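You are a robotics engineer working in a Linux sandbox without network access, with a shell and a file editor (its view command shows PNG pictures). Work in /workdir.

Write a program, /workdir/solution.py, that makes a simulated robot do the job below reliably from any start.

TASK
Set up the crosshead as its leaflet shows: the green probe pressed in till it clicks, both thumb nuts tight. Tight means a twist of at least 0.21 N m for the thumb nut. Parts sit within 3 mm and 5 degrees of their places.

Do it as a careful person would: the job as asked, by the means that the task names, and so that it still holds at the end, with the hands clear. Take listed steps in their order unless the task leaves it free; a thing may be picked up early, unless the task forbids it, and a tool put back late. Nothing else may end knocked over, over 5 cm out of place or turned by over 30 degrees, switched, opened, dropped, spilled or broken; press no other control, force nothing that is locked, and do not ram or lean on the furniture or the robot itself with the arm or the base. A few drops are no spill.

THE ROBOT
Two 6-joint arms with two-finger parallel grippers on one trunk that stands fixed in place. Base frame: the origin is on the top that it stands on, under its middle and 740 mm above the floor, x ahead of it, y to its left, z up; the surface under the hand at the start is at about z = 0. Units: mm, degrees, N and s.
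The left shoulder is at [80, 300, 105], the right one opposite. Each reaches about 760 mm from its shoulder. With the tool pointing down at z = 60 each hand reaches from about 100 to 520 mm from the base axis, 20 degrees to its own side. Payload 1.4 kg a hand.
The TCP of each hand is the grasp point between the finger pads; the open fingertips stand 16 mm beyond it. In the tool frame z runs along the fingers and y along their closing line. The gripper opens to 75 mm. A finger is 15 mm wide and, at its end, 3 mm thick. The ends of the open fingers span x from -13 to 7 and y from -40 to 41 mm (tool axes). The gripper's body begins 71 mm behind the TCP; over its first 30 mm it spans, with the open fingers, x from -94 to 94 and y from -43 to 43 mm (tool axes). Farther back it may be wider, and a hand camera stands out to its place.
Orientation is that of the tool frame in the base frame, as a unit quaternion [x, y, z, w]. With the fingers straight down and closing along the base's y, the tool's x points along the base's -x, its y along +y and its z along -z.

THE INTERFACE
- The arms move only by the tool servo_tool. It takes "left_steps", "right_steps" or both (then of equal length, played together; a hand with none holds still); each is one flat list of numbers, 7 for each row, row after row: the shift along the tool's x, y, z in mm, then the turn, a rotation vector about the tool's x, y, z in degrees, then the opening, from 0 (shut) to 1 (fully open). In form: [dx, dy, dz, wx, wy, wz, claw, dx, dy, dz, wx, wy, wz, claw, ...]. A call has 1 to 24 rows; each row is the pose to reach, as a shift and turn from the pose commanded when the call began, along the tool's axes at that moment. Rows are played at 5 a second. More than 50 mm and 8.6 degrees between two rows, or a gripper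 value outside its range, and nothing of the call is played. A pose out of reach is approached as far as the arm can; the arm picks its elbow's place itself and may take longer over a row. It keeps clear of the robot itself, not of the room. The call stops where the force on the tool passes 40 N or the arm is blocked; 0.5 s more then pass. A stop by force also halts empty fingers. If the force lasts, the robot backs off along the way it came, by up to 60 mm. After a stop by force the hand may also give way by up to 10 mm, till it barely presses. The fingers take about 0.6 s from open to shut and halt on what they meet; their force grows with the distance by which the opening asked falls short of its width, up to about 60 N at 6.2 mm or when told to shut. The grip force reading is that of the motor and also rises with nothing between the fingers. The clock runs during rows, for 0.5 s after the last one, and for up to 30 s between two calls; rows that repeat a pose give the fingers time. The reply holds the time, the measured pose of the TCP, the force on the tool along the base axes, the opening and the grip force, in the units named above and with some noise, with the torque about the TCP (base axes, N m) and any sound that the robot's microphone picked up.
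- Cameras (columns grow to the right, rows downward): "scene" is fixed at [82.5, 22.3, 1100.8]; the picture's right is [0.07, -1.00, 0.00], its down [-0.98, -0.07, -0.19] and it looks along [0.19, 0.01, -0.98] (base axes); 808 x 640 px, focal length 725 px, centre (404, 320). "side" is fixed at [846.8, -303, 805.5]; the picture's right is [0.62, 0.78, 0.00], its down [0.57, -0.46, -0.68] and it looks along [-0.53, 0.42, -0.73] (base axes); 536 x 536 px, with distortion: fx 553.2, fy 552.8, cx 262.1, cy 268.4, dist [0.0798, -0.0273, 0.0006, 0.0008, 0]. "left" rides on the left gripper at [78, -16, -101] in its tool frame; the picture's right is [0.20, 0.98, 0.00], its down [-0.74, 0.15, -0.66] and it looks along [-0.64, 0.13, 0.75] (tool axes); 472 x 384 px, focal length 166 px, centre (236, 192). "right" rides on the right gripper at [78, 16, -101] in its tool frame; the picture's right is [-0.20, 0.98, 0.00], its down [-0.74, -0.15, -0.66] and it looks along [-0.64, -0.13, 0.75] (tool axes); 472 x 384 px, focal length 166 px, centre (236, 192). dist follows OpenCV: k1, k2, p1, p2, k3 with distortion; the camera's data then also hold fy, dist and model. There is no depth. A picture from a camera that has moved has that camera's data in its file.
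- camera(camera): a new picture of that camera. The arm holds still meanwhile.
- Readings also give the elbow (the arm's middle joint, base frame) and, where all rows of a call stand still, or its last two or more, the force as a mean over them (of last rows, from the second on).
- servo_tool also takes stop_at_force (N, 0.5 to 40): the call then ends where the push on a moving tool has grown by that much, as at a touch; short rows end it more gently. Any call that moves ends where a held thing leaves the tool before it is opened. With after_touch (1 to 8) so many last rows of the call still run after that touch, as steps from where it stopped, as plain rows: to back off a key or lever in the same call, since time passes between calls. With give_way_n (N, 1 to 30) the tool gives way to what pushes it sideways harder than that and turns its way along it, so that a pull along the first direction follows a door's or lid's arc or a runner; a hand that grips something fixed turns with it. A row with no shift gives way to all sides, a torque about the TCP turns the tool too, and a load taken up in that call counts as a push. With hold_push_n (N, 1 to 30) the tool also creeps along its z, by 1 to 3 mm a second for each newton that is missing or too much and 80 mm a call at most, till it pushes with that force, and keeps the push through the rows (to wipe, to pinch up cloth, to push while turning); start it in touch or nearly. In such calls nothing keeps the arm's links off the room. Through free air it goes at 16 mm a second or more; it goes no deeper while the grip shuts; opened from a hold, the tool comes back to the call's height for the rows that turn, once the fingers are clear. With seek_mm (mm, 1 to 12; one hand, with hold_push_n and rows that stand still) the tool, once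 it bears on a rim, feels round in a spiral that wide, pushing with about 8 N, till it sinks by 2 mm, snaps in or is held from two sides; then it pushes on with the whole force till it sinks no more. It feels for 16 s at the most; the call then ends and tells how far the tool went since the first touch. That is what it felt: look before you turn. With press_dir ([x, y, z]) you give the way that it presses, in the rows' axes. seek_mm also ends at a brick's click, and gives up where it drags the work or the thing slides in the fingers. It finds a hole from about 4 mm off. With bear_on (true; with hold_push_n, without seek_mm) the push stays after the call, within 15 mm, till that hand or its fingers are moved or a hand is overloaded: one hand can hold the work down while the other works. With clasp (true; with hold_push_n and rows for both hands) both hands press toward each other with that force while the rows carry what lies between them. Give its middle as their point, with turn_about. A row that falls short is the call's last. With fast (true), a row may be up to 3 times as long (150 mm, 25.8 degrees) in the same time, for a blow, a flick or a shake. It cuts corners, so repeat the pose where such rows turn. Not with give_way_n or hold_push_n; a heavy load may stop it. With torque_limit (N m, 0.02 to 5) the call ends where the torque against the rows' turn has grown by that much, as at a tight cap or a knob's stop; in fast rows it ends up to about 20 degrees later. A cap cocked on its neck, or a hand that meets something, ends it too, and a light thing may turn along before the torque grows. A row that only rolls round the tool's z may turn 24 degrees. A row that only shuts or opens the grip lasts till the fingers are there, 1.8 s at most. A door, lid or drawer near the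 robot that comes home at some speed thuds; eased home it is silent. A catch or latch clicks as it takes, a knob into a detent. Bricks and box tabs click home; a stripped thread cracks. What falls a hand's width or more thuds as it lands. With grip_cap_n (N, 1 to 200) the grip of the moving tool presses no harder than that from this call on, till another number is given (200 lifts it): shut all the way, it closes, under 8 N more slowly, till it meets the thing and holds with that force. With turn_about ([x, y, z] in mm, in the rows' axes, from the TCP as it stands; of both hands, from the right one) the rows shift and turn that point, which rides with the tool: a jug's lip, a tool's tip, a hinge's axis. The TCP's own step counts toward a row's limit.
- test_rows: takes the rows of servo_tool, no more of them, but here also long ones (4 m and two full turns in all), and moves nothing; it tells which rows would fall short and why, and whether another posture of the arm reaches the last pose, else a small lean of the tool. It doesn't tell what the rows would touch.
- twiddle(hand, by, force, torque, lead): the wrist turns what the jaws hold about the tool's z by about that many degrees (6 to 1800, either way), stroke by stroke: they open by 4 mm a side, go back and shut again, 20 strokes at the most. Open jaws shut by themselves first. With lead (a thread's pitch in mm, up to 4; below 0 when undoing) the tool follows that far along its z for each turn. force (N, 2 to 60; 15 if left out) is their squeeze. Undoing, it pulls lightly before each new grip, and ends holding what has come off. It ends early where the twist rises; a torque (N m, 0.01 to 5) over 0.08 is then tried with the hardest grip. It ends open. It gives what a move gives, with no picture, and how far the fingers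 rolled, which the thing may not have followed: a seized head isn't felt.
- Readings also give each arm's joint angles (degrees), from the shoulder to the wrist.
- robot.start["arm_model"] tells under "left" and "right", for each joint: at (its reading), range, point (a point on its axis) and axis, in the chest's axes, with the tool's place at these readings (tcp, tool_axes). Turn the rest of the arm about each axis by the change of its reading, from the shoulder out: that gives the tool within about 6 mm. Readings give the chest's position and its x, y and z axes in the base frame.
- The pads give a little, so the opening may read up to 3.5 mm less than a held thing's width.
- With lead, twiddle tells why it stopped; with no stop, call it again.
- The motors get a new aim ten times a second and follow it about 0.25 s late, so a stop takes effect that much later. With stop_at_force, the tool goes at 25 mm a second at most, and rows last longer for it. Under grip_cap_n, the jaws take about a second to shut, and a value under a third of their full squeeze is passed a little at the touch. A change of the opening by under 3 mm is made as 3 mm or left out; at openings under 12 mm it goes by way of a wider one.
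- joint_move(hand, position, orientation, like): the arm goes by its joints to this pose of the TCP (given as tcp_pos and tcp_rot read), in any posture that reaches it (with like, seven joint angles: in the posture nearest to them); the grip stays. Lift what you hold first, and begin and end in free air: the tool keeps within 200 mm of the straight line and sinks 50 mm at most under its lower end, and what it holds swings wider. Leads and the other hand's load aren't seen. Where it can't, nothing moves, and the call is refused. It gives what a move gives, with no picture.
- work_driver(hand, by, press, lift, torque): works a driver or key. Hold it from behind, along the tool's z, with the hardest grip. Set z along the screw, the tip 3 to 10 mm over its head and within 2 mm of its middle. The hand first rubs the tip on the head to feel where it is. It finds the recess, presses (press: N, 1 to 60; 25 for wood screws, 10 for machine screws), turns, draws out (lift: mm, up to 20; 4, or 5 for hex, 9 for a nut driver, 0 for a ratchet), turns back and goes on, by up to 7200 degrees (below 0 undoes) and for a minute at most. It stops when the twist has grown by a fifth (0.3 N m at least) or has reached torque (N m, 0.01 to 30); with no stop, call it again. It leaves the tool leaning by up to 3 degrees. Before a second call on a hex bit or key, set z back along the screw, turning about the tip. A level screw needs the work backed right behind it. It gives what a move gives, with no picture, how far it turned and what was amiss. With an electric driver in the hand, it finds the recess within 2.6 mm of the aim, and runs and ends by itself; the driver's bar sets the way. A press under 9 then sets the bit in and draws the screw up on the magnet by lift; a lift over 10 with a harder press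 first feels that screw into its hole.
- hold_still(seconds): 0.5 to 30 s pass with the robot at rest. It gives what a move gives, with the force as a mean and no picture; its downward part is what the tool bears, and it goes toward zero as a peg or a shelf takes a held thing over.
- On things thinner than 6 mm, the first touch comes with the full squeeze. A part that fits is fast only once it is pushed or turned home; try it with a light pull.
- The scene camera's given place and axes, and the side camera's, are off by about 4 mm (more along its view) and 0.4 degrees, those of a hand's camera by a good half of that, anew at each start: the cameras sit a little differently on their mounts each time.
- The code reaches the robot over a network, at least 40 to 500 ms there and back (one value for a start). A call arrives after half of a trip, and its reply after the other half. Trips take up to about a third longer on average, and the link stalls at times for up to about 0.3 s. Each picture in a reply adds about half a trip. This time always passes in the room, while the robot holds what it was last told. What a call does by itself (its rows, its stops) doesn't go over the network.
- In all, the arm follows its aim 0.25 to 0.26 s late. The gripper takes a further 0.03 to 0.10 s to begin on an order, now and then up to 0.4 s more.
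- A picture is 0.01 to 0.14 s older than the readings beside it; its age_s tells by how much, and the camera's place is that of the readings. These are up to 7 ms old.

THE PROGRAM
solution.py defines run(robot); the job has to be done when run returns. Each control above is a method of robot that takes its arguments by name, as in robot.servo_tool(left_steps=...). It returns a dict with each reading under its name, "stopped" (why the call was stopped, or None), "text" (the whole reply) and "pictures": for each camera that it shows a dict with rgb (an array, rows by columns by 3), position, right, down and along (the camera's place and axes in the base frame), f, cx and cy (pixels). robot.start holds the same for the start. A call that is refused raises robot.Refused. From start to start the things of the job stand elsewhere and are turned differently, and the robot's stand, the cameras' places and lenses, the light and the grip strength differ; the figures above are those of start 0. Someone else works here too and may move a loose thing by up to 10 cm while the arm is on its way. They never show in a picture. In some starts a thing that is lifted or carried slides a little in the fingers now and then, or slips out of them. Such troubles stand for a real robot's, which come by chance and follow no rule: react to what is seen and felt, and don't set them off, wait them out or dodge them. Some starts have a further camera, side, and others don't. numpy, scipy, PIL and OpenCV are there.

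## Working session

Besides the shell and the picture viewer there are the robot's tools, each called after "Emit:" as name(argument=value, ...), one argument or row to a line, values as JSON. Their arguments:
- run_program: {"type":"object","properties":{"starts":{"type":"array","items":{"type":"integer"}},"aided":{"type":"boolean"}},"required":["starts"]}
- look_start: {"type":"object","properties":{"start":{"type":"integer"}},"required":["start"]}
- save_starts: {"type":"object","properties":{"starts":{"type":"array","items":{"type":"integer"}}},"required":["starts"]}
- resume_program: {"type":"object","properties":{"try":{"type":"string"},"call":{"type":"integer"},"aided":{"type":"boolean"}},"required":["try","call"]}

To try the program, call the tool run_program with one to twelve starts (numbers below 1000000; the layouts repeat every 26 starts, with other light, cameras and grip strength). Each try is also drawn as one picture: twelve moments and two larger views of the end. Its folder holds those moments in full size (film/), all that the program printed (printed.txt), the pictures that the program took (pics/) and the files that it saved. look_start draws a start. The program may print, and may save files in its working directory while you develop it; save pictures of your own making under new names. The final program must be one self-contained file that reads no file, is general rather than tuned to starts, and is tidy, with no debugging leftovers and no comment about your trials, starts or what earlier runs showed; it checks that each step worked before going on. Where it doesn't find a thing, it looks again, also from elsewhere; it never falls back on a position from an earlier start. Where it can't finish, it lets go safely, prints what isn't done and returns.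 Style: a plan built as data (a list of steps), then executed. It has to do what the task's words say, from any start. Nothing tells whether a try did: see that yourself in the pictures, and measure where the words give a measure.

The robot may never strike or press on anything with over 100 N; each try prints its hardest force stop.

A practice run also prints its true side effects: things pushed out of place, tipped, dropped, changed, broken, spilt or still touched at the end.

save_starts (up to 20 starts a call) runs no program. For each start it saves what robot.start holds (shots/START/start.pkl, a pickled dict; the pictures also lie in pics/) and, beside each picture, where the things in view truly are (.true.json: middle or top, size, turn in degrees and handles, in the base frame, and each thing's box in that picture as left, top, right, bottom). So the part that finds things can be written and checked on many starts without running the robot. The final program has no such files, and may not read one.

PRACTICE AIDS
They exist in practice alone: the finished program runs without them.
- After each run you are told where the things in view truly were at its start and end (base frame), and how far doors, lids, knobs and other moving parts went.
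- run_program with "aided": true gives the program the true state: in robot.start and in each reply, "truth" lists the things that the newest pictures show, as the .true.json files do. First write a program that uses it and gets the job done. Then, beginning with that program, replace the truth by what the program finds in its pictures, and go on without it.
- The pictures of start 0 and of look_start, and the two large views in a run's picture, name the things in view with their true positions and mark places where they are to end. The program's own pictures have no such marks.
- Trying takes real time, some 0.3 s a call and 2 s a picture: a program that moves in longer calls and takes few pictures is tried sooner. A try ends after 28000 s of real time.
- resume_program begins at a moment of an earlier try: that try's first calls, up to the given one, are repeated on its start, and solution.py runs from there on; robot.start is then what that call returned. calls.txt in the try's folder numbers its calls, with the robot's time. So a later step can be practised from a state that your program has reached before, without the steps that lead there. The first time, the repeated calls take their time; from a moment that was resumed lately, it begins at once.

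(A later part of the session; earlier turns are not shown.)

```bash
cd /workdir; cat src/e_arm.py
```

```text
# ---------------------------------------------------------------- moving an arm

FRICTION_LAG = 0.2  # degrees by which a joint trails its command
STIFFNESS = np.radians([80, 80, 80, 10, 10, 10])  # N m for each degree between a joint and its command
MIDDLE = np.array([30.0, 5, 85, 70, 90, 0])
SAG = np.array([0, 0.015, 0.008, 0, -0.012, 0])  # share by which a joint truly turns more than its motor
MODEL_SPREAD = np.array([2.0] * 6 + [8, 8, 4, 0.7, 0.7, 1] + [0.25] * 3 + [0.005, 0.01, 0.01, 0.01, 0.01, 0.005])


class Trouble(Exception):
    """A step did not go as planned."""


@dataclass
class Sighting:
    """A thing's pose in the hand camera's frame, kept for calibrating the arm."""

    q: np.ndarray
    landmark: Thing
    seen: np.ndarray
    weight: np.ndarray


class Arm:
    """One arm. Postures are the motors' angles; poses are where the tool truly is."""

    def __init__(self, robot, side, both):
        self.robot, self.side, self.both, self.chain = robot, side, both, Chain(robot.start, side)
        self.offsets, self.gains, self.stand, self.sightings = np.zeros(6), 1 + SAG, np.eye(4), []
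        self.bias, self.strain = np.zeros(6), np.zeros(6)
        self.opening, self.held, self.grip, self.sounds = OPENING, None, None, set()
        self.failures = []
        self.read(robot.start)
        self.aim, self.guessing = self.q, False
        camera = camera_pose(robot.start["pictures"][side])
        self.mount = self.given_mount = inverse(self.pose) @ camera
        self.eye = carry(inverse(self.given), camera[:3, 3])

    def read(self, reply):
        self.reply = reply
        self.given = pose(Rotation.from_quat(reply[f"{self.side}_tcp_rot"]).as_matrix(), reply[f"{self.side}_tcp_pos"])
        q = np.array(reply[f"{self.side}_joint angles"])[MOVING_JOINTS]
        back = inverse(self.chain.forward(q))
        J = untwist(back @ self.chain.forward(q + 0.01 * np.eye(6))).T / 0.01
        self.q = q + np.linalg.solve(J.T @ J + np.eye(6), J.T @ untwist(back @ self.given))
        self.width = reply[f"{self.side}_width"]
        self.listen(reply)
        self.force = np.array(reply.get(f"{self.side}_mean force", reply[f"{self.side}_contact_force"]))

    def listen(self, reply):
        self.sounds |= set(re.findall("[a-z]+", str(reply.get("heard", ""))))

    @property
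    def pose(self):
        return self.forward(self.q)

    @property
    def foot(self):
        """The middle of the held part's underside."""
        return carry(self.pose, self.grip[:3, 3])

    @property
    def give(self):
        """By how many degrees the joints may yield to what the arm carries."""
        return 5.0 if self.held and self.held.shape.radius > 20 else 2.0

    @property
    def doubt(self):
        """The extra room that the arm needs while it is hardly calibrated."""
        return max(28 - 14 * len(self.sightings), 0)

    def joints(self, q):
        """The joints' true angles for the motors' angles."""
        return MIDDLE + (q - MIDDLE) * self.gains + self.offsets

    def forward(self, q):
        return self.stand @ self.chain.forward(self.joints(q))

    def posture(self, T):
        return MIDDLE + (self.chain.backward(inverse(self.stand) @ T) - self.offsets - MIDDLE) / self.gains

    def spheres(self, q, opening, load=None):
        """Spheres round the forearm, the hand and points that it carries, for many postures."""
        _, elbow, wrist, T = self.chain.links(self.joints(q))
        local = Jaws(opening).spheres(self.chain.sign)
        if load is not None:
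            local = np.vstack([local, np.c_[load, np.zeros(len(load))]])
        hand = local[:, :3] @ np.swapaxes(T[..., :3, :3], -1, -2) + T[..., None, :3, 3]
        fore = elbow[..., None, :] + np.linspace(0, 1, 5)[:, None] * (wrist - elbow)[..., None, :]
        centres = carry(self.stand, np.concatenate([hand, fore], -2))
        radii = np.broadcast_to(np.r_[local[:, 3], [48] * 5][:, None], centres.shape[:-1] + (1,))
        return np.concatenate([centres, radii], -1)

    def body(self, q):
        """The spheres of the arm with its fingers and its load as they are now."""
        if self.held:
            return self.spheres(q, self.width, carry(self.grip, self.held.shape.hull))
        return self.spheres(q, self.opening)

    def rows(self, aims):
        rows = untwist(inverse(self.chain.forward(self.aim)) @ self.chain.forward(aims))
        return {f"{self.side}_steps": np.c_[rows, np.full(len(rows), self.opening / OPENING)].ravel().tolist()}

    def reaches(self, T):
        """Whether the robot lets the hand come down to a pose, with a little to spare."""
        inward = unit((self.chain.base - T[:3, 3]) * (1, 1, 0))
        q = self.posture(np.array([raised(T, 50), raised(T, 25), T, shifted(T, 7 * inward - 4 * UP)])) + self.bias
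        if self.chain.self_gap(q).min() > 35:
            return True
        aims = np.vstack([np.linspace(self.aim, q[0], 12)[1:-1], q])
        return not np.isnan(aims).any() and "fall short" not in self.robot.test_rows(**self.rows(aims))["text"]

    def reachable(self, postures):
        if np.isnan(postures).any():
            raise Trouble(f"the {self.side} arm does not reach there")
        return postures

    def paced(self, aims, pace):
        """The postures, with more put between those that lie too far apart for one row."""
        aims = np.vstack([self.aim, aims])
        poses = self.chain.forward(aims)
        steps = untwist(inverse(poses[:-1]) @ poses[1:])
        counts = np.maximum(norm(steps[:, :3], axis=1) / 44, norm(steps[:, 3:], axis=1) / 8) // pace + 1
        return np.vstack([np.linspace(a, b, int(count) + 1)[1:] for a, b, count in zip(aims, aims[1:], counts)])

    def play(self, aims, **options):
        """Commands the motors through postures; returns why the robot stopped, if it did."""
        aims = np.clip(self.reachable(aims), *(self.chain.range + [[0.3], [-0.3]]))
        aims = self.paced(aims, 3 if options.get("fast") else 1)
        for first in range(0, len(aims), 24):
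            chunk = aims[first:first + 24]
            self.read(self.robot.servo_tool(**self.rows(chunk), **options))
            self.aim = chunk[-1]
            if stop := self.reply["stopped"] or next((key for key in self.reply if "out of reach" in key), None):
                for arm in self.both if self.reply["stopped"] else [self]:
                    arm.aim, arm.strain, arm.guessing = arm.q + arm.bias, np.zeros(6), True
                if self.held and "left the tool" in stop:
                    kind, self.held = self.held.kind, None
                    raise Trouble(f"the {kind} slipped out of the fingers")
                return stop
        return None

    def anchor(self):
        """After a stop the command is only guessed; a move in joint space that goes nowhere makes it known again."""
        if not self.guessing:
            return
        self.aim = self.q + self.bias
        T = self.chain.forward(self.aim)
        with contextlib.suppress(self.robot.Refused):
            self.read(self.robot.joint_move(
                hand=self.side, position=T[:3, 3].tolist(), like=np.insert(self.aim, 2, 0).tolist(),
                orientation=Rotation.from_matrix(T[:3, :3]).as_quat().tolist()))
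            self.guessing = False
        dbg("anchored", self.guessing, self.q, self.aim)

    def follow(self, postures, free=True, **options):
        """Runs through postures, leading each joint by what friction and load hold it back."""
        aims = []
        for step, q in zip(np.diff([self.q, *self.reachable(postures)], axis=0), postures):
            self.strain = np.clip(self.strain + 0.7 * step, -FRICTION_LAG, FRICTION_LAG)
            aims.append(q + self.bias + self.strain)
        stop = self.play(aims, **options)
        if free and not stop and not self.guessing and self.chain.slack(aims[-1]) > 0.5:
            self.bias = np.clip(self.bias + 0.6 * (postures[-1] - self.q), -self.give, self.give)
        return stop

    def sweep(self, waypoints):
        """Moves smoothly through postures in free air."""
        self.anchor()
        corners, bias = np.array([self.q, *waypoints]), self.bias
        fine = np.vstack([np.linspace(a, b, 40, endpoint=False) for a, b in zip(corners, corners[1:])] + [corners[-1]])
        poses = self.chain.forward(fine)
        steps = untwist(inverse(poses[:-1]) @ poses[1:])
        rows = np.r_[0, np.cumsum(np.maximum(norm(steps[:, :3], axis=1) / 36, norm(steps[:, 3:], axis=1) / 7.5))]
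        ticks = np.arange(1, int(rows[-1]) + 4)
        speeds = np.minimum(np.minimum(ticks / 2, ticks[::-1] / 3), 1)
        marks = np.cumsum(speeds) / speeds.sum() * rows[-1]
        stop = self.follow(np.array([np.interp(marks, rows, joint) for joint in fine.T]).T)
        dbg("swept", self.side, self.q, self.aim - self.q, self.pose[:3, 3] - self.forward(corners[-1])[:3, 3], self.held is not None)
        lag = corners[-1] - self.q
        if np.abs(lag).max() > (2 if stop else 2 + self.give):
            self.bias, low, high = bias, self.chain.low, self.chain.high
            stalled = (np.abs(lag) > 4) & ((np.abs(lag) > 3).sum() == 1)
            self.chain.high = np.where(stalled & (lag > 0) & (self.q > high - 16), np.minimum(self.q, high), high)
            self.chain.low = np.where(stalled & (lag < 0) & (self.q < low + 16), np.maximum(self.q, low), low)
            raise Trouble(f"the {self.side} arm fell short: {stop or 'it was held back'}")

    def line(self, T, step=10.0, rest=0, **options):
        """Moves the tool straight to a pose, by `step` mm a row."""
        start = self.pose
        d = untwist(inverse(start) @ T)
        count = int(max(norm(d[:3]) / step, norm(d[3:]) / 5)) + 1
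        poses = np.array([between(start, T, min(k / count, 1)) for k in range(1, count + 1 + rest)])
        return self.follow(self.posture(poses), **options)

    def withdraw(self, height):
        """Raises the fingertips straight up, leaning the hand outward as far as the joints need it."""
        tip = carry(self.pose, TIP * UP)
        across = unit(np.cross(tip - self.chain.base, UP))
        leans = Rotation.from_rotvec(np.arange(0, 31, 2.0)[:, None] * across, degrees=True).as_matrix()
        poses = np.array([raised(turned(self.pose, R, tip), height) for R in leans])
        able = self.chain.slack(self.posture(poses)) > min(2.5, self.chain.slack(self.q) - 0.5)
        if able.any():
            self.line(poses[able.argmax()], 8)
        elif height > 12:
            self.withdraw(height - 10)

    def settle(self, T, point=(0, 0, TIP), tolerance=0.8):
        """Repeats a move until a point of the tool lies about where the pose puts it."""
        bias = self.bias
        for tries_left in range(4, -1, -1):
            miss = norm((carry(self.pose, point) - carry(T, point)) * (1, 1, 0.6))
            if miss < (tolerance * (1.6 - 0.15 * tries_left) if tries_left else 3.5):
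                return
            if not tries_left or self.line(T):
                break
        self.bias = bias
        raise Trouble(f"the {self.side} hand was held back")

    def levers(self, point):
        """How a point that rides with the tool moves (m) and turns (rad) with each joint (rad)."""
        moved = self.forward(self.q + 0.01 * np.eye(6)) @ inverse(self.pose)
        turns = Rotation.from_matrix(moved[:, :3, :3]).as_rotvec()
        return np.c_[((moved @ np.r_[point, 1])[:, :3] - point) / 1000, turns] / np.radians(0.01)

    def bear(self, point, down=0.0, torque=0.0, rows=3):
        """Bears down on a point and twists clockwise about it, and lets go of all other strain."""
        aim = self.q + self.bias + self.levers(point) @ (0, 0, -down, 0, 0, -torque) / STIFFNESS
        self.strain = np.zeros(6)
        return self.play(np.linspace(self.aim, aim, max(rows, int(np.abs(aim - self.aim).max() / 2)) + 1)[1:])

    def load(self, point):
        """The force (N) and torque (N m) that the tool puts on a point, by how far the joints are held back."""
        weights = 1 / (STIFFNESS * FRICTION_LAG)
        A = np.vstack([weights[:, None] * self.levers(point), np.diag([0.1, 0.1, 0.05, 3, 3, 0.5])])
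        return np.linalg.lstsq(A, np.r_[(self.aim - self.q - self.bias) / FRICTION_LAG, np.zeros(6)], rcond=None)[0]

    def set_opening(self, opening, **options):
        self.opening = float(np.clip(opening, 0, OPENING))
        self.play([self.aim], **options)

    def look(self):
        """A view from the hand's camera, taken anew if the arm had not yet come to rest."""
        for _ in range(3):
            reply = self.robot.camera(camera=self.side)
            picture = reply["pictures"][self.side]
            self.listen(reply)
            if norm(carry(self.given, self.eye) - picture["position"]) < 2.5:
                break
            dbg("unsteady", carry(self.given, self.eye) - picture["position"])
            self.read(self.robot.hold_still(seconds=0.5))
        else:
            self.eye = carry(inverse(self.given), picture["position"])
        return View(picture, self.pose @ self.mount, [(Jaws(self.width), self.pose)])

    def find_mount(self, view):
        """Places the camera on the hand by where the fingertips show in its picture."""
        view.T, hiders, view.hiders = self.given_mount, view.hiders, []
        guesses = pose(p=np.array(list(itertools.product(range(-7, 8), range(-6, 7), (-4, 0, 4))), float))
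        fit = search_shape(view, Fingertips(self.width), np.eye(4), np.array([3, 3, 3, 0, 0, 0]), guesses)
        if fit.agreement > 0.85:
            self.mount = self.given_mount = inverse(fit.T) @ self.given_mount
        view.T, view.hiders = self.pose @ self.mount, hiders
        return fit.agreement > 0.85

    def calibrate(self, view, landmark, fit):
        """Fits the joints' offsets and the arm's stand to all that its camera has seen."""
        eye = carry(inverse(fit.pivot), view.T[:3, 3])
        doubt = np.linalg.inv(fit.information + 1e-3 * np.eye(6))
        doubt += np.diag([0.3] * 3 + [0.2 if landmark.kind == "block" else 30] * 3) ** 2
        doubt[:3, :3] += np.outer(eye, eye) * (0.2 / landmark.shape.radius) ** 2
        weight = np.linalg.cholesky(np.linalg.inv(doubt)).T
        self.sightings.append(Sighting(self.q, landmark, inverse(view.T) @ fit.pivot, weight))

        marks = list(dict.fromkeys(s.landmark for s in self.sightings))
        index = [marks.index(s.landmark) for s in self.sightings]
        q, seen, weights = (np.array([getattr(s, k) for s in self.sightings]) for k in ("q", "seen", "weight"))
        places = np.array([s.landmark.T for s in self.sightings])
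        play = np.array([(0.01,) * 3 if m.kind == "block" else (8, 8, 0.5) for m in marks])
        foot = pose(p=self.chain.base)

        def errors(x):
            offsets, stand, lean, gains, moves = np.split(x * np.r_[MODEL_SPREAD, play.ravel()], (6, 12, 15, 21))
            self.offsets, self.gains = offsets, 1 + SAG + gains
            self.stand, self.mount = foot @ twist(stand) @ inverse(foot), twist([0, 0, 0, *lean]) @ self.given_mount
            misses = untwist(inverse(self.forward(q) @ self.mount @ seen) @ pose(p=moves.reshape(-1, 3)[index]) @ places)
            misses = (weights @ misses[..., None])[..., 0]
            return np.r_[(misses / (1 + (misses ** 2).sum(1, keepdims=True) / 25) ** 0.25).ravel(), x]

        errors(least_squares(errors, np.zeros(len(MODEL_SPREAD) + play.size), method="lm", xtol=1e-4).x)
        view.T, view.hiders = self.pose @ self.mount, [(Jaws(self.width), self.pose)]
        if len(self.sightings) == 6:
            low, high = self.chain.range + [[-2], [2]] - self.offsets
            self.chain.low, self.chain.high = np.maximum(self.chain.low, low), np.minimum(self.chain.high, high)
```

```bash
cd /workdir; sed -n 384,472p runs/057_start222/log.txt | cut -c1-200
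```

```text
339 t460 STATE 16 call 339
414 t460 option left [-0.42  0.91  0.  ] 5 3.57 36.41
414 t460 option left [-0.77  0.64  0.  ] 5 3.52 36.45
414 t460 option right [-0.42  0.91  0.  ] 5 inf 31.27
414 t460 option right [-0.77  0.64  0.  ] 5 37.38 49.69
414 t460 rake left 18.96 90.00 115.00 [-0.02 -0.74 -0.68] [ 0.99  0.09 -0.13]
415 t476 swept right [ 9.75  6.87 91.4  82.28 87.73 60.07] [ 0.07  0.2  -0.51  0.46 -0.06 -0.12] [1.71 0.02 0.43] False
417 t483 swept right [  0.3  -15.79  58.32 -30.53  90.29  -0.88] [-0.46  1.16 -1.98  0.58 -0.15  0.54] [-1.46 -0.6  -2.12] False
419 t490 swept left [68.15 18.78 93.78 19.81 70.15 -5.83] [-0.45  0.74  0.05 -0.4  -0.43 -0.27] [-4.95 -1.31  2.84] False
420 t490 TRUTH heat probe [ 324. -207.   69.] 0
420 t490 #118 locate plate agree 0.88 n 141
420 t490 sighted plate [ 184.77 -227.23   -0.78] [ 184.56 -226.33   -0.06] 0.81
421 t492 swept left [70.84 37.73 85.29  8.6  72.78 -2.82] [ 0.03  0.75 -0.44  0.16  0.02 -0.  ] [ 1.91  0.86 -0.49] False
422 t492 #119 locate plate agree 0.88 n 141
422 t492 sighted plate [ 184.04 -227.75    0.  ] [ 183.93 -227.48    0.08] 0.77
427 t499 dragged [-1.3  -1.35 -2.21]
428 t502 dragged [ 2.43 -8.34  2.91]
429 t506 dragged [-0.33 -3.14 -3.99]
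432 t516 swept left [-75.82 -35.4   88.01  81.11  90.14  -0.53] [ 0.48 -0.08 -0.04  0.4   0.15  0.52] [-3.56 -1.07  0.66] False
433 t521 swept right [-75.44 -34.78  87.06  81.79  89.64   0.59] [ 0.1   0.23 -0.11 -0.03  0.12 -0.  ] [-0.35  1.85  2.43] False
434 t521 found 5 of 5 ('nut', 1.04, [615.0, -141.0]) ('collar', 1.03, [461.0, -420.0]) ('collar', 1.03, [558.0, -100.0]) ('nut', 1.02, [462.0, -104.0]) ('plate', 0.96, [186.0, -224.0])
436 t521 hold plate left 25.25 tilt -22 [-40.33   0.     4.87] 39 bank 0.00
437 t527 swept right [  0.83 -14.79  56.71 -30.1   90.39  -0.58] [-0.5   0.51 -0.6  -0.01 -0.2   0.41] [-0.02  1.02  0.67] False
439 t534 swept left [ 66.05  37.91  62.61  70.88  64.93 106.25] [ 0.04  1.08 -1.65  0.7  -0.07  0.14] [-5.28  0.73  1.8 ] False
440 t534 #120 locate plate agree 0.89 n 110
440 t534 sighted plate [ 186.41 -223.82   -2.24] [ 186.11 -223.44   -0.02] 0.81
441 t536 swept left [ 68.87  59.36  40.43  70.45  65.82 110.28] [ 0.12  0.59 -0.33 -0.1   0.    0.05] [-0.64  0.13  2.66] False
442 t536 #121 locate plate agree 0.89 n 141
442 t536 sighted plate [ 183.2  -224.88    0.32] [ 183.23 -224.77    0.03] 0.90
446 t541 at grasp [ 0.85 -0.06 -1.56  0.02 -0.03  0.07] [-0.7  1.9  0.1]
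447 t542 shut 41.60 52.90 [ 0.95 -0.8  -1.57  0.44  0.11  0.04] [-0.35  0.46  0.69]
449 t543 TRUTH clamp plate [ 186. -222.   12.] 2
449 t543 #122 grip plate agree 0.56 n 119
449 t543 #123 slid plate agree 0.59 n 93
451 t543 set down [190.   0.   0.] 0.00 [8.48]
452 t546 swept left [ 68.93  61.65  36.69  74.32  66.48 110.37] [ 0.12 -0.17 -2.35  1.   -0.72  0.04] [ 2.26  1.3  -9.84] True
453 t550 swept left [55.61 26.28 97.51 66.21 68.45 53.59] [-0.2   0.04 -0.89  0.77 -1.33  0.09] [ 2.5  -1.03  0.31] True
454 t550 TRUTH clamp plate [196.  -6.  29.] 2
454 t550 #124 grip plate agree 0.81 n 123
465 t560 hold plate right 8.47 tilt 10 [-0.69  0.    2.96] 0 -45 bank 0.00
467 t568 swept left [  0.27 -15.37  57.55 -30.27  89.9   -0.3 ] [-0.53  0.22 -1.01  0.34 -0.2   0.07] [-1.3  -0.85 -0.67] False
469 t575 swept right [53.85 17.88 84.91 69.71 95.8  54.87] [-0.44  0.34 -0.27  0.45  0.21 -0.42] [-0.64  3.99  0.52] False
470 t575 TRUTH clamp plate [196.  -7.   5.] 0
470 t575 #125 locate plate agree 0.88 n 95
470 t575 sighted plate [195.34  -5.38  -1.39] [194.88  -5.24  -0.04] 0.86
471 t578 swept right [ 62.56  12.69 108.71  53.05  96.58  62.49] [ 0.06 -0.5   0.13 -0.31  0.28  0.28] [ 1.16 -1.7  -1.96] False
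472 t578 #126 locate plate agree 0.92 n 119
472 t578 sighted plate [194.32  -5.23  -1.32] [193.92  -5.01  -0.15] 0.88
476 t582 at grasp [-0.34  0.41  0.76  0.17 -0.12 -0.  ] [-0.1 -2.2 -1. ]
477 t583 shut 41.60 52.30 [-0.15  0.41  0.72  0.2  -0.05  0.21] [ 0.02 -0.53  0.35]
479 t584 TRUTH clamp plate [194. -11.  19.] 1
479 t584 #127 grip plate agree 0.90 n 119
480 t586 swept right [ 63.07  12.91 108.5   54.34  96.95  63.07] [ 0.16 -1.22 -0.75  0.44 -0.11  0.14] [-0.15 -1.55 -2.86] True
481 t589 swept right [20.28 10.05 79.99 85.45 98.31 66.17] [ 0.12  0.1  -1.12  0.14 -0.01  0.18] [-3.9  -3.52  0.24] True
482 t589 TRUTH clamp plate [ 349. -181.  166.] 1
482 t589 #128 locate block agree 0.96 n 98
482 t589 #129 locate block agree 0.96 n 97
482 t589 #130 grip plate agree 0.88 n 106
484 t591 TRUTH clamp plate [ 354. -178.  157.] 1
484 t591 #131 locate block agree 0.86 n 101
487 t594 above -0.40 0.00 [-0.26 -0.01  3.3 ]
488 t595 peck [-1.85 -0.61  0.54] [ 0.75 -0.39 -2.56  0.06  0.07  0.04]
489 t597 sank [-2.66 -0.24  0.54] [ 1.64  0.15 -3.61 -0.1   0.49 -0.02]
490 t597 TRUTH clamp plate [ 349. -173.  156.] 2
490 t597 #132 locate block agree 0.93 n 119
490 t597 stopped at [-3.67 -0.42 29.96] [-0.41 -0.24]
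490 t597 #133 grip plate agree 0.89 n 106
490 t597 slid [-3.56 -0.39  0.81]
495 t601 above 0.41 0.24 [ 0.59 -0.05  2.17]
496 t602 peck [0.28 1.3  0.47] [-2.39 -1.61 -5.3   0.42 -0.83  0.04]
497 t604 sank [-0.5   1.25  0.37] [-0.23 -0.9  -5.51  0.21 -0.12  0.1 ]
498 t604 TRUTH clamp plate [ 352. -174.  156.] 2
498 t604 #134 locate block agree 0.86 n 115
498 t604 stopped at [-0.18  1.33 29.22] [-0.23  0.32]
498 t604 #135 grip plate agree 0.89 n 106
498 t604 slid [-0.55  1.45  0.73]
502 t608 above 1.53 -0.32 [ 1.81 -0.83  1.15]
503 t609 peck [ 1.95 -0.17 -1.4 ] [-0.94 -1.04 -2.18  0.29 -0.33  0.07]
504 t610 sank [ 1.07 -0.62 -6.95] [ 1.35  0.06 -0.81 -0.08  0.45 -0.02]
505 t611 sank [  2.    -0.74 -20.74] [-0.47  0.13 -0.25 -0.   -0.12  0.03]
506 t613 sank [  2.35  -0.78 -28.16] [-1.06 -1.15 -3.26  0.34 -0.42  0.11]
507 t614 sank [  0.87  -0.43 -28.55] [ 0.87 -0.1  -4.2  -0.05  0.23 -0.01]
508 t614 TRUTH clamp plate [ 353. -177.  127.] 2
508 t614 #136 locate block agree 0.92 n 102
508 t614 stopped at [ 0.51 -0.44  0.82] [-0.23  0.32]
512 t618 #137 locate block agree 0.87 n 110
512 t618 #138 inspect plate agree 0.86 n 107
512 t618 verified plate 0.86 107 0.82 [0.82 0.86 0.32 0.26 0.26 0.18 0.22 0.18 0.16 0.12 0.10]
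512 t618 STATE 17 call 512
```

```bash
cd /workdir; ls runs/056_start222 | head; ls runs/056_start222/pics | tail -60 | tr '\n' ' '; wc -l runs/056_start222/calls.txt; sed -n 330,470p runs/056_start222/calls.txt | cut -c1-170
```

```text
calls.txt
film
film.png
pics
printed.txt
solution.py
336_right.json 336_right.png 338_right.json 338_right.png 341_right.json 341_right.png 347_right.json 347_right.png 349_right.json 349_right.png 351_right.json 351_right.png 357_right.json 357_right.png 361_right.json 361_right.png 364_right.json 364_right.png 463_left.json 463_left.png 465_left.json 465_left.png 479_scene.json 479_scene.png 487_left.json 487_left.png 489_left.json 489_left.png 496_scene.json 496_scene.png 509_right.json 509_right.png 519_scene.json 519_scene.png 532_right.json 532_right.png 541_scene.json 541_scene.png 555_right.json 555_right.png 564_scene.json 564_scene.png 578_right.json 578_right.png 587_scene.json 587_scene.png 601_right.json 601_right.png 610_scene.json 610_scene.png 624_right.json 624_right.png 633_scene.json 633_scene.png 653_scene.json 653_scene.png 674_scene.json 674_scene.png 689_right.json 689_right.png 650 runs/056_start222/calls.txt
330 451.0 s servo_tool
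331 452.2 s servo_tool
332 453.5 s servo_tool
333 454.7 s servo_tool
334 456.0 s servo_tool
335 457.6 s servo_tool
336 458.7 s servo_tool
337 459.1 s test_rows
338 459.2 s test_rows
339 459.4 s test_rows
340 459.5 s test_rows
341 459.8 s test_rows
342 459.9 s test_rows
343 460.1 s test_rows
344 460.4 s test_rows
345 460.9 s test_rows
346 461.1 s test_rows
347 461.4 s test_rows
348 461.5 s test_rows
349 461.6 s test_rows
350 461.9 s test_rows
351 462.1 s test_rows
352 462.2 s test_rows
353 462.3 s test_rows
354 462.5 s test_rows
355 462.8 s test_rows
356 462.9 s test_rows
357 463.0 s test_rows
358 463.1 s test_rows
359 463.3 s test_rows
360 463.6 s test_rows
361 463.7 s test_rows
362 463.8 s test_rows
363 463.9 s test_rows
364 464.1 s test_rows
365 464.2 s test_rows
366 464.4 s test_rows
367 464.6 s test_rows
368 464.7 s test_rows
369 464.8 s test_rows
370 464.9 s test_rows
371 465.1 s test_rows
372 465.2 s test_rows
373 465.3 s test_rows
374 465.5 s test_rows
375 465.6 s test_rows
376 465.7 s test_rows
377 465.9 s test_rows
378 466.0 s test_rows
379 466.1 s test_rows
380 466.2 s test_rows
381 466.4 s test_rows
382 466.5 s test_rows
383 466.8 s test_rows
384 466.9 s test_rows
385 467.1 s test_rows
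386 467.2 s test_rows
387 467.3 s test_rows
388 467.4 s test_rows
389 467.6 s test_rows
390 467.7 s test_rows
391 467.8 s test_rows
392 468.1 s test_rows
393 468.2 s test_rows
394 468.4 s test_rows
395 468.5 s test_rows
396 468.6 s test_rows
397 468.8 s test_rows
398 468.9 s test_rows
399 469.0 s test_rows
400 469.2 s test_rows
401 469.4 s test_rows
402 469.6 s test_rows
403 469.7 s test_rows
404 469.8 s test_rows
405 469.9 s test_rows
406 470.1 s test_rows
407 470.2 s test_rows
408 470.3 s test_rows
409 470.4 s test_rows
410 470.7 s test_rows
411 470.9 s test_rows
412 471.0 s test_rows
413 475.3 s joint_move
414 476.5 s servo_tool
415 482.0 s servo_tool
416 483.2 s servo_tool
417 484.1 s joint_move
418 489.6 s servo_tool
419 491.7 s servo_tool
420 491.8 s camera
421 494.0 s servo_tool
422 494.1 s camera
423 496.0 s servo_tool
424 496.8 s servo_tool
425 497.7 s servo_tool
426 498.5 s servo_tool
427 499.4 s servo_tool
428 502.0 s servo_tool
429 504.8 s servo_tool
430 508.5 s servo_tool
431 509.9 s servo_tool
432 515.5 s servo_tool
433 517.8 s servo_tool
434 522.9 s servo_tool
435 523.1 s camera
436 523.9 s test_rows
437 524.2 s test_rows
438 524.4 s test_rows
439 524.5 s test_rows
440 529.5 s servo_tool
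441 535.0 s servo_tool
442 536.3 s servo_tool
443 536.4 s camera
444 538.8 s servo_tool
445 538.9 s camera
446 540.1 s servo_tool
447 542.0 s servo_tool
448 547.5 s servo_tool
449 549.4 s servo_tool
450 554.4 s servo_tool
451 554.5 s camera
452 555.4 s test_rows
453 555.6 s test_rows
454 555.7 s test_rows
455 555.8 s test_rows
456 556.0 s test_rows
457 556.2 s test_rows
458 556.3 s test_rows
459 556.5 s test_rows
460 556.6 s test_rows
461 556.7 s test_rows
462 561.8 s servo_tool
463 566.5 s servo_tool
464 566.6 s camera
465 568.4 s servo_tool
466 569.4 s servo_tool
467 570.4 s servo_tool
468 571.7 s servo_tool
469 572.7 s servo_tool
470 574.8 s servo_tool
```

```bash
cd /workdir; cat src/g_planning.py; cat src/d_kinematics.py
```

```text
# ---------------------------------------------------------------- planning grasps and ways

GRIPS = {  # width between the pads; height of the fingertips over the part's foot, from above and from below
    "sleeve": (54, 32, 38), "guider": (30, 12, 19), "ring": (54, 3, 14), "carrier": (54, 8, 20), "die": (32, 10.5, 15),
    "heater": (16, 40, 53), "probe": (14, 35, 43), "plate": (42, 2, 8), "collar": (22, 2, 8), "nut": (30, 5.5, 13)}
OTHER_GRIPS = {"heater": [(0, 0, 6)], "plate": [(x, 0, 0) for x in (-38, -20, 20, 38)]}  # shifts of the fingertips
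BANKS = (0, 10, -10, 20, -20)  # tilts of the closing line, for parts that level fingers cannot get at
CRUISE_FLOOR = 70.0
RAKE_LENGTH = 34.0


def grasp(kind, place, tilt, heading):
    """The tool's pose that holds an upright part standing at a place. Leaning fingers reach past its axis."""
    R, t = tool_turn(tilt, heading), np.radians(np.asarray(tilt, float))[..., None]
    past = 6.5 * np.sign(t) * (np.abs(np.cos(t)) - np.cos(2 * t)) * about(2, heading)[..., 0]
    height = np.where(np.cos(t) > 0, GRIPS[kind][1] + 6.5 * np.abs(np.sin(t)), GRIPS[kind][2] - 6.5 * np.abs(np.sin(t)))
    return pose(R, place + past + height * UP - R @ (-1, 0, TIP))


def at_rest(T):
    """How a part stands once it is let go in a stance."""
    return T if lying(T) else level(T)


def grips(things, fine, seating):
    """Poses of the tool in the frame of a part that it holds, and how awkward each is.

    A part that is only to be moved may be held off its middle, and from any side if it lies flat.
    One that is upside down is held so that it can be laid on its side.
    The more the hand leans, the worse its camera sees a thin part meet its hole.
    """
    kind, flat_out = things[0].kind, not seating and any(lying(t.T) for t in things)
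    if flat_out and all(upside_down(t.T) for t in things):
        tilts = np.r_[135:156:2.5, -135:-114:2.5]
        return grasp(kind, np.zeros(3), tilts, 0), np.minimum(np.abs(tilts - 148), np.abs(tilts + 124)) / 3
    loose = fine and not (seating and kind == "plate")
    tilts = np.arange(-130, 131, 5.0) if flat_out else np.arange(-45, 68, 2.5) if fine else np.arange(-10, 66, 5.0)
    places = np.array([(0, 0, 0), *(OTHER_GRIPS.get(kind, ()) if loose else ())], float)
    awkward = np.abs(tilts - 10) / 10 + np.maximum(-10 - tilts, 0) / 6
    awkward += 4 * (tilts > 62) * flat_out
    awkward += np.maximum(tilts - 45, 0) / 1.2 * (seating and kind in ("heater", "probe"))
    awkward = norm(places, axis=1)[:, None] / 6 + np.minimum(awkward, 9 if flat_out else 99)
    return np.concatenate([grasp(kind, place, tilts, 0) for place in places]), awkward.ravel()


def is_round(thing):
    """Whether a thing, as it rests, looks alike from all sides."""
    return not thing.shape.boxes and not on_its_side(thing.T)


def stances(thing, step, banks=(0,)):
    """The part's frame, turned in each way in which the fingers can close on it; a bank tips it as they do."""
    if not is_round(thing):
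        return thing.T @ pose(about(2, np.array([0.0, 180.0])))
    R = (thing.T[:3, :3] @ about(2, np.arange(0, 360, step)) @ about(0, np.array(banks, float)[:, None])).reshape(-1, 3, 3)
    waist = (GRIPS[thing.kind][1] + 8) * UP
    return pose(R, carry(thing.T, waist) - R @ waist)


def holding(stance, grip):
    """The tool's pose on a part, with the fingertips kept off the table."""
    T = stance @ grip
    lowest = (T[..., 2, :] @ np.array([(-6, 0, TIP, 1), (6.5, 0, TIP, 1)]).T).min(-1)
    return pose(p=np.maximum(2 - lowest, 0)[..., None] * UP) @ T


def lift_height(thing):
    """How far the fingers rise from a grasp to stand clear over the part, and the part over its hole."""
    return max(thing.shape.height - GRIPS[thing.kind][1], min(thing.bottom, 36), 0.75 * thing.top * lying(thing.T)) + 14


def rate(arm, poses, opening, rise, things):
    """What it costs to work at tool poses and come to them from above; infinite where it cannot be done."""
    q = arm.posture(np.array([raised(poses, h) for h in (0, min(12, rise), (12 + rise) / 2, rise)]))
    slack = arm.chain.slack(q).min(0)
    costs, able = np.full(slack.shape, np.inf), slack > 2
    if able.any():
        q = q[:, able]
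        spheres = arm.spheres(q, opening)
        gaps, own = clearance(spheres, things), arm.chain.self_gap(q).min(0)
        gaps[0] = np.where(gaps[0] > 0, clearance(spheres[0][:, spheres[0, 0, :, 3] > 11], things), -1)
        cost = 25 / (slack[able] + 1) + np.maximum(11 - gaps.min(0), 0) + np.maximum(25 - own, 0) / 4
        cost += (np.abs(q[0, :, 5]) + np.abs(q[0, :, 4] - 90)) / 90
        costs[able] = np.where((gaps.min(0) > 0) & (gaps[0] > 3) & (own > -25), cost, np.inf)
    for failed in arm.failures:
        alike = (poses[..., :3, :3] * failed[:3, :3]).sum((-1, -2)) > 2.8
        costs += 6 * (alike & (norm(poses[..., :3, 3] - failed[:3, 3], axis=-1) < 70))
    return costs


class Site:
    """The ways in which an arm can hold a part in one place: a cost for each grip and each stance."""

    def __init__(self, arm, stands, holds, opening, rise, things):
        self.arm, self.stands, self.tools = arm, stands, holding(stands, holds[:, None])
        self.costs = rate(arm, self.tools, min(opening, OPENING), rise, things)
        self.costs += 30 * np.abs(stands[:, 2, 1])
        self.gaps = arm.chain.self_gap(arm.posture(self.tools))

    def stance(self, grip):
        """The best stance for a grip; None if the robot refuses it, and then it is struck out and its like cost more."""
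        best = self.costs[grip].argmin()
        if self.arm.reaches(self.tools[grip, best]):
            return self.stands[best]
        self.costs[grip, best] = np.inf
        if self.gaps[grip, best] < 25:
            self.costs += 4 * (self.gaps < self.gaps[grip, best] + 2)
        return None


def hooks(R, pull, depth):
    """For turns of the tool: where the shut fingers, so deep behind a part, meet its top edge, and their slope there."""
    z = np.arange(TIP, -45, -1.0)
    back, front, thickness = Jaws.profile(z)
    edges = np.stack([np.c_[x, side * thickness, z] for x in (back, front) for side in (1, -1)], 1).reshape(-1, 3)
    edges, each = edges @ np.swapaxes(R, 1, 2), range(len(R))
    lowest = edges[each, edges[:, :4, 2].argmin(1)]
    points = edges[each, np.where(edges[..., 2] < lowest[:, 2:] + depth, edges @ pull, -np.inf).argmax(1)]
    return np.c_[points[:, :2], lowest[:, 2] + depth], np.degrees(np.arctan2(depth, (points - lowest) @ pull))


def rake_stroke(arm, thing, pull, depth, things):
    """The cost and the tool's poses of a stroke that draws a part along."""
    middle, top = thing.centre, min(thing.top, 14)
    track = middle + np.linspace(0, RAKE_LENGTH, 3)[:, None] * pull
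    room = distance(track + 7 * UP, things)
    if room.min() < min(room[0], thing.shape.radius):
        return np.inf, None
    turns = lattice(np.arange(35, 66, 2.5), bearing(middle - arm.chain.base) + np.arange(-40, 41, 5), range(-90, 91, 10))
    R = tool_turn(turns[:, 0], turns[:, 1]) @ about(2, turns[:, 2])
    points, slope = hooks(R, pull, depth)
    behind = np.nonzero(distance(middle + 7 * UP - np.c_[:70] * pull, [thing]) < 1.5)[0].max()
    tools = pose(R, (track - behind * pull + top * UP)[:, None] - points)
    able = np.nonzero((slope > 8) & (arm.chain.slack(arm.posture(tools[2])) > 2))[0]
    if not len(able):
        return np.inf, None
    able = able[::len(able) // 700 + 1]
    costs = rate(arm, tools[:, able], 0, 10, things) + np.maximum(35 - slope[able], 0) / 2
    apart = 3 - np.einsum("aij,bij->ab", R[able], R[able])
    before, after = costs[[0, 2], None] + np.where(apart < 0.1, 60 * apart, np.inf)
    totals = before.min(1) + costs[1] + after.min(1)
    best = totals.argmin()
    dbg("option", arm.side, pull, depth, totals[best], slope[able][best])
    return totals[best] + 60 / depth, tools[range(3), able[[before[best].argmin(), best, after[best].argmin()]]]


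def cruise_postures(arm, ends):
    """Postures high over the table to pass through between two others."""
    found = []
    for q in ends:
        reach = norm((arm.chain.forward(q)[:3, 3] - arm.chain.base)[:2])
        for radius, height in itertools.product((reach, 0.5 * reach + 90, 170), (150, 220, 300)):
            R = tool_turn(np.array([0, 10, 20, 30, 45, 60]), 0)
            options = arm.chain.backward(pose(R, arm.chain.base * (1, 1, 0) + (radius, 0, height)))
            found += [(q[0], *o[1:5], q[5]) for o in options[arm.chain.slack(options) > 4][:1]]
    return found


def headroom(arm, q, things):
    """The nearest posture straight above another in which the hand has some room all round."""
    above = arm.posture(pose(p=np.arange(10, 71, 10.0)[:, None] * UP) @ arm.forward(q))
    postures = np.vstack([q, above[np.cumprod(arm.chain.slack(above) > 1.5) > 0]])
    return postures[np.minimum(clearance(arm.body(postures), things), 13).argmax()]


def route(arm, goal, things):
    """Postures that lead the arm and what it holds to a goal, clear of the things and no farther out than needed."""
    nodes = np.array([arm.q, headroom(arm, goal, things), *cruise_postures(arm, (arm.q, goal))])
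    poses = arm.forward(nodes)
    lengths = np.maximum(np.abs(nodes[:, None] - nodes).max(-1), norm(poses[:, None, :3, 3] - poses[:, :3, 3], axis=-1) / 4)
    at_ends = np.minimum(clearance(arm.body(nodes[:2]), things), arm.chain.self_gap(nodes[:2]))
    farthest = max(norm((poses[:2, :3, 3] - arm.chain.base)[:, :2], axis=1).max() + 30, 360)

    @functools.lru_cache(maxsize=None)
    def room(i, j, doubt):
        q = np.linspace(nodes[i], nodes[j], int(lengths[i, j] / 2.5) + 2)
        spheres, tool = arm.body(q), arm.forward(q)[:, None, :3, 3]
        away = norm(tool - poses[:2, :3, 3], axis=-1)
        aside = norm((tool - poses[:2, :3, 3])[..., :2], axis=-1).min(1)
        if ((spheres[..., 2] - spheres[..., 3]).min(1) < np.minimum(aside - 10, CRUISE_FLOOR)).any():
            return -1.0
        if norm((tool - arm.chain.base)[..., :2], axis=-1).max() > farthest:
            return -1.0
        gaps = np.minimum(clearance(spheres + (0, 0, 0, doubt), things), arm.chain.self_gap(q))
        return np.where(gaps < (at_ends - doubt - 2 + away / 8).min(1), gaps, 40).min()

    ways = [(0, *via, 1) for count in range(3) for via in itertools.permutations(range(2, len(nodes)), count)]
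    ways.sort(key=lambda way: sum(lengths[leg] + 3 for leg in zip(way, way[1:])))
    for doubt, margin in ((arm.doubt, 24), (0, 24), (0, 14), (0, 6)):
        for way in ways:
            if all(room(*leg, doubt) > margin for leg in zip(way, way[1:])):
                return [*nodes[list(way[1:])], goal]
    raise Trouble(f"no clear way for the {arm.side} arm")
# ---------------------------------------------------------------- the arm's build

SHOULDER_OUT, UPPER_ARM, FOREARM, WRIST = 20.0, 264.0, np.array([-60.0, 0.0, 245.0]), 74.0
HAND = np.array([44.05, 0.0, 166.3])
OPENING = 75.0
MOVING_JOINTS = [0, 1, 3, 4, 5, 6]


class Chain:
    """Forward and inverse kinematics of one arm, for one posture or many."""

    def __init__(self, start, side):
        model = start["arm_model"][side]
        self.sign = float(np.sign(model["axis"][0][2]))
        self.base = np.round([*model["point"][0][:2], start["chest position"][2]])
        self.range = np.array(model["range"])[MOVING_JOINTS].T
        self.low, self.high = self.range.copy()  # as far as plans may go

    def links(self, q):
        """The shoulder, elbow and wrist points and the tool's pose."""
        q = np.moveaxis(np.asarray(q, float), -1, 0)
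        turn = about(2, self.sign * q[0])
        shoulder = self.base + SHOULDER_OUT * turn[..., 0]
        elbow = shoulder + UPPER_ARM * (turn @ about(1, q[1]))[..., 2]
        wrist = elbow + turn @ about(1, q[1] + q[2]) @ FOREARM
        pitched = turn @ about(1, q[1] + q[2] + q[3])
        R = pitched @ about(0, self.sign * (q[4] - 90)) @ about(2, self.sign * q[5])
        return shoulder, elbow, wrist, pose(R, wrist + WRIST * pitched[..., 2] + R @ HAND)

    def forward(self, q):
        return self.links(q)[3]

    def backward(self, T):
        """The joint angles for a tool pose; NaN where the arm is too short."""
        R = T[..., :3, :3]
        x, y, z = np.moveaxis(T[..., :3, 3] - R @ HAND - self.base, -1, 0)
        turn = np.degrees(np.arctan2(y, x))
        M = about(2, -turn) @ R
        yaw = np.degrees(np.arcsin(np.clip(-M[..., 1, 2], -1, 1)))
        pitch = (np.degrees(np.arctan2(M[..., 0, 2], M[..., 2, 2])) + 45) % 360 - 45
        rest = about(0, -yaw) @ about(1, -pitch) @ M
        roll = np.degrees(np.arctan2(rest[..., 1, 0], rest[..., 0, 0]))
        out = np.hypot(x, y) - SHOULDER_OUT - WRIST * np.sin(np.radians(pitch))
        up = z - WRIST * np.cos(np.radians(pitch))
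        fore = norm(FOREARM)
        cosine = (out ** 2 + up ** 2 - UPPER_ARM ** 2 - fore ** 2) / (2 * UPPER_ARM * fore)
        bend = np.arccos(np.where(np.abs(cosine) < 1, cosine, np.nan))
        lean = np.degrees(np.arctan2(out, up) - np.arctan2(fore * np.sin(bend), UPPER_ARM + fore * np.cos(bend)))
        elbow = np.degrees(bend + np.arctan2(-FOREARM[0], FOREARM[2]))
        return np.stack([self.sign * turn, lean, elbow, pitch - lean - elbow,
                         90 + self.sign * yaw, self.sign * roll], -1)

    def slack(self, q):
        """Degrees left to the nearest end of a joint's range or to a straight elbow."""
        room = np.minimum(np.minimum(q - self.low, self.high - q).min(-1), (q[..., 2] - 16) / 3)
        return np.where(np.isnan(room), -90.0, room)

    def self_gap(self, q):
        """Roughly how far the hand keeps from where the robot would halt it for its own or the parked arm."""
        shoulder, elbow, wrist, T = self.links(q)
        neighbour = self.base[:2] * (1, -1)
        gaps = [norm(wrist[..., :2] - neighbour, axis=-1) - 130]
        for x, y, z, radius in ((80, 18 * self.sign, -138, 41), (-34, 0, -82, 97)):
            centre = (T @ (x, y, z, 1))[..., :3]
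            gaps += [to_segment(centre, shoulder, elbow) - radius - 35,
                     to_segment(centre, self.base * (1, 1, 0), self.base) - radius - 33,
                     norm(centre[..., :2], axis=-1) - radius, norm(centre[..., :2] - neighbour, axis=-1) - radius - 50]
        return np.min(gaps, 0)


TIP = 16.0
FINGER = np.array([(-66, -94, 13, 38), (-52, -94, 12, 30), (-40, -62, 11, 22), (-20, -38, 9, 14),
                   (0, -20, 7.5, 7.5), (TIP, -6, 6.5, 3)])  # z, back edge, front edge, thickness
FINGER_EDGES = [((5.6, 2.7, 16), (6.1, 7.4, -12), 12), ((-5.2, 0, 16), (-19.2, 0, 0), 8),
                ((-19.2, 0, 0), (-26.9, 0, -12), 5), ((5.6, 0, 16), (5.6, 2.7, 16), 2), ((5.6, 0, 16), (-5.2, 0, 16), 4)]


class Jaws:
    """The palm and the fingers at some opening, as a shape in the tool's frame."""

    middle, reach = np.array([-35.0, 0.0, -45.0]), 110.0

    def __init__(self, opening):
        self.half = opening / 2

    @staticmethod
    def profile(z):
        return [np.interp(z, FINGER[:, 0], FINGER[:, k]) for k in (1, 2, 3)]

    def distance(self, points):
        x, y, z = np.moveaxis(points, -1, 0)
        back, front, thickness = self.profile(z)
        out = np.abs(y) - self.half
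        across = np.where(z < FINGER[0, 0], np.abs(y) - 45, np.maximum(-out, out - thickness))
        return np.maximum.reduce([0.75 * (back - x), x - front, across, z - TIP, -100 - z])

    def spheres(self, camera_side):
        """Spheres (x, y, z, r) that hold the whole hand with its camera."""
        found = [(x, y, -86, 25) for x in (-76, -42, -8) for y in (-27, 0, 27)]
        found += [(6, y, -76, 12) for y in (-30, -10, 10, 30)]
        found += [(-44, 0, -120, 38), (-44, 0, -160, 42), (74, 16 * camera_side, -105, 28)]
        found += [(x, 0.2 * x * camera_side, -114, 12) for x in (12, 30, 48)]
        for z in (14.5, 11, 6, 0, -7, -15, -25, -37, -51):
            back, front, thickness = self.profile(z)
            r = thickness / 2
            found += [(x, side * (self.half + r), z, r + (14.5 - z) / 20)
                      for x in np.linspace(back + r, front - r, 5) for side in (1, -1)]
        return np.array(found, float)


class Fingertips(Jaws):
    """The fingers' outline near their ends, as the hand's camera sees it."""

    def distance(self, points):
        return np.full(points.shape[:-1], 1e3)

    def edges(self, eye):
        points, tangents = [], []
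        for (a, b, count), side in itertools.product(FINGER_EDGES, (1, -1)):
            a, b = (np.add((a, b), (0, self.half, 0)) * (1, side, 1))
            points.append(a + (np.arange(count)[:, None] + 0.5) / count * (b - a))
            tangents += [unit(b - a)] * count
        return np.vstack(points), np.array(tangents), np.zeros(len(tangents))


def tool_turn(tilt, heading):
    """The tool's axes with a level closing line, the fingers leaning by `tilt` toward `heading`."""
    return about(2, heading) @ about(1, 180 - np.asarray(tilt, float))
```

```bash
cd /workdir; cat dev/e9.py; cat dev/build.py; ls dev; cat runs/056_start222/printed.txt; sed -n 470,650p runs/056_start222/calls.txt | awk '{print $1,$2,$4}' | tr '\n' ';' | cut -c1-3500
```

```text
def _first(job,run):
    import glob,json
    f=sorted(glob.glob('/workdir/runs/%s/pics/*_scene.png'%run))[1]
    P=json.load(open(f[:-3]+'json')); P['rgb']=cv2.imread(f)[:,:,::-1].copy(); job.first_view=View(P,camera_pose(P))
def devrun(robot):
    run=RUN
    job=_load(robot,'/workdir/runs/%s/state_end.pkl'%run); job.upset={'sleeve','carrier','die','nut'}; _first(job,run); job.doubts=[]
    for a in job.arms: a.read(robot.start)
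    for k in range(5,10):
        seat=PLAN[k].arguments[0]
        if seat.kind in job.upset: job.find_parts(seat.kind)
        dbg('RESULT',k,job.perform(PLAN[k]))
    job.find_parts('nut')
    for n in job.loose('nut'):
        for _ in range(4):
            if lying(n.T):
                h=job.choose([n]); job.take(h); job.set_down(h.arm,NUTS[0])
        dbg('NUT',n.T[2,2])
    job.clear_way(); job.picture('scene')
"""build.py [final | extra.py]"""
import glob,sys,re
src='\n\n\n'.join(open(f).read().strip('\n') for f in sorted(glob.glob('/workdir/src/*.py')))+'\n'
a=sys.argv[1] if len(sys.argv)>1 else ''
if a=='final': src=re.sub(r'(?m)^ *dbg(_fit)?\(.*\n','',src)
else: src="import os; os.environ['OMP_NUM_THREADS']=os.environ['OPENBLAS_NUM_THREADS']='1'\n"+src+'\n\n'+open('/workdir/dev/hooks.py').read()+(open(a).read() if a else '')
open('/workdir/solution.py','w').write(src); compile(src,'s','exec'); print(len(src.splitlines()),'lines')
__pycache__
build.py
cal2.py
cal3.py
cal4.py
calstudy.py
e1.py
e10.py
e11.py
e2.py
e3.py
e4.py
e5.py
e6.py
e7.py
e8.py
e9.py
ed.py
fake.py
fit2.py
fit3.py
fitparts.py
hooks.py
lg.sh
lib.py
lint.py
p.sh
sheet.py
t1.py
t10.py
t11.py
t12.py
t13.py
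t14.py
t15.py
t16.py
t17.py
t18.py
t19.py
t2.py
t20.py
t21.py
t22.py
t23.py
t24.py
t25.py
t26.py
t27.py
t28.py
t29.py
t3.py
t30.py
t31.py
t32.py
t33.py
t34.py
t35.py
t36.py
t37.py
t38.py
t39.py
t4.py
t40.py
t41.py
t42.py
t43.py
t44.py
t45.py
t46.py
t5.py
t50.py
t6.py
t60.py
t61.py
t62.py
t63.py
t64.py
t65.py
t66.py
t7.py
t8.py
t9.py
tr.sh
tw.py
x0.py
x1.py
x2.py
zoom.py
Stopped: the right hand was held back. Not done: fit the plate, fit the collar, fit the collar, fit the nut, run the nut down, fit the nut, run the nut down, tighten the nut, tighten the nut, tighten the nut, clear the hands.
470 574.8 servo_tool;471 579.5 servo_tool;472 584.5 servo_tool;473 584.7 camera;474 585.5 test_rows;475 585.7 test_rows;476 585.8 test_rows;477 586.0 test_rows;478 586.1 test_rows;479 586.3 test_rows;480 586.5 test_rows;481 586.6 test_rows;482 586.7 test_rows;483 586.9 test_rows;484 591.9 servo_tool;485 596.6 servo_tool;486 596.7 camera;487 598.2 servo_tool;488 599.3 servo_tool;489 600.3 servo_tool;490 601.3 servo_tool;491 602.4 servo_tool;492 604.2 servo_tool;493 608.7 servo_tool;494 613.7 servo_tool;495 613.9 camera;496 614.6 test_rows;497 614.8 test_rows;498 614.9 test_rows;499 615.1 test_rows;500 615.2 test_rows;501 615.5 test_rows;502 615.6 test_rows;503 615.7 test_rows;504 616.0 test_rows;505 616.2 test_rows;506 616.3 test_rows;507 621.4 servo_tool;508 626.0 servo_tool;509 626.1 camera;510 627.7 servo_tool;511 628.7 servo_tool;512 629.8 servo_tool;513 630.8 servo_tool;514 631.8 servo_tool;515 633.9 servo_tool;516 638.5 servo_tool;517 643.6 servo_tool;518 643.7 camera;519 644.5 test_rows;520 644.7 test_rows;521 644.9 test_rows;522 645.0 test_rows;523 645.1 test_rows;524 645.4 test_rows;525 645.5 test_rows;526 645.6 test_rows;527 645.8 test_rows;528 645.9 test_rows;529 646.0 test_rows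;530 651.1 servo_tool;531 655.8 servo_tool;532 655.9 camera;533 657.7 servo_tool;534 658.8 servo_tool;535 659.8 servo_tool;536 660.8 servo_tool;537 662.0 servo_tool;538 664.1 servo_tool;539 668.5 servo_tool;540 673.6 servo_tool;541 673.7 camera;542 674.5 test_rows;543 674.8 test_rows;544 674.9 test_rows;545 675.0 test_rows;546 675.1 test_rows;547 675.4 test_rows;548 675.5 test_rows;549 675.7 test_rows;550 675.8 test_rows;551 675.9 test_rows;552 676.1 test_rows;553 681.1 servo_tool;554 685.8 servo_tool;555 685.9 camera;556 687.5 servo_tool;557 688.5 servo_tool;558 689.6 servo_tool;559 690.6 servo_tool;560 691.6 servo_tool;561 693.7 servo_tool;562 698.4 servo_tool;563 703.4 servo_tool;564 703.5 camera;565 704.3 test_rows;566 704.5 test_rows;567 704.6 test_rows;568 704.8 test_rows;569 704.9 test_rows;570 705.2 test_rows;571 705.3 test_rows;572 705.5 test_rows;573 705.6 test_rows;574 705.7 test_rows;575 705.8 test_rows;576 710.9 servo_tool;577 715.6 servo_tool;578 715.7 camera;579 717.5 servo_tool;580 718.5 servo_tool;581 719.6 servo_tool;582 720.6 servo_tool;583 721.7 servo_tool;584 723.5 servo_tool;585 728.2 servo_tool;586 733.2 servo_tool;587 733.6 camera;588 734.3 test_rows;589 734.5 test_rows;590 734.8 test_rows;591 734.9 test_rows;592 735.0 test_rows;593 735.3 test_rows;594 735.4 test_rows;595 735.5 test_rows;596 735.6 test_rows;597 735.8 test_rows;598 735.9 test_rows;599 741.0 servo_tool;600 745.5 servo_tool;601 746.6 servo_tool;602 748.4 servo_tool;603 749.3 joint_move;604 753.7 servo_tool;605 754.6 joint_move;606 759.6 servo_tool;607 759.8 camera;608 760.5 test_rows;609 760.8 test_rows;610 760.9 test_rows;611 761.0 test_rows;612 761.1 test_rows;613 761.4 test_rows;614 761.5 test_rows;615 761.6 test_rows;616 761.8 test_rows;617 761.9 test_rows;618 762.0 test_rows;619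 762.2 test_rows;620 767.2 servo_tool;621 771.8 servo_tool;622 772.8 servo_tool;623 774.5 servo_tool;624 775.3 joint_move;625 779.8 servo_tool;626 780.7 joint_move;627 785.7 servo_tool;628 785.8 camera;629 786.6 test_rows;630 786.8 test_rows;631 786.9 test_rows;632 787.0 test_rows;633 787.2 test_rows;634 787.4 test_rows;635 787.6 test_rows;636 787.7 test_rows;637 787.8 test_rows;638 788.0 test_rows;639 788.1 test_rows;640 788.2 test_rows;641 793.3 servo_tool;642 797.9 servo_tool;643 798.
```

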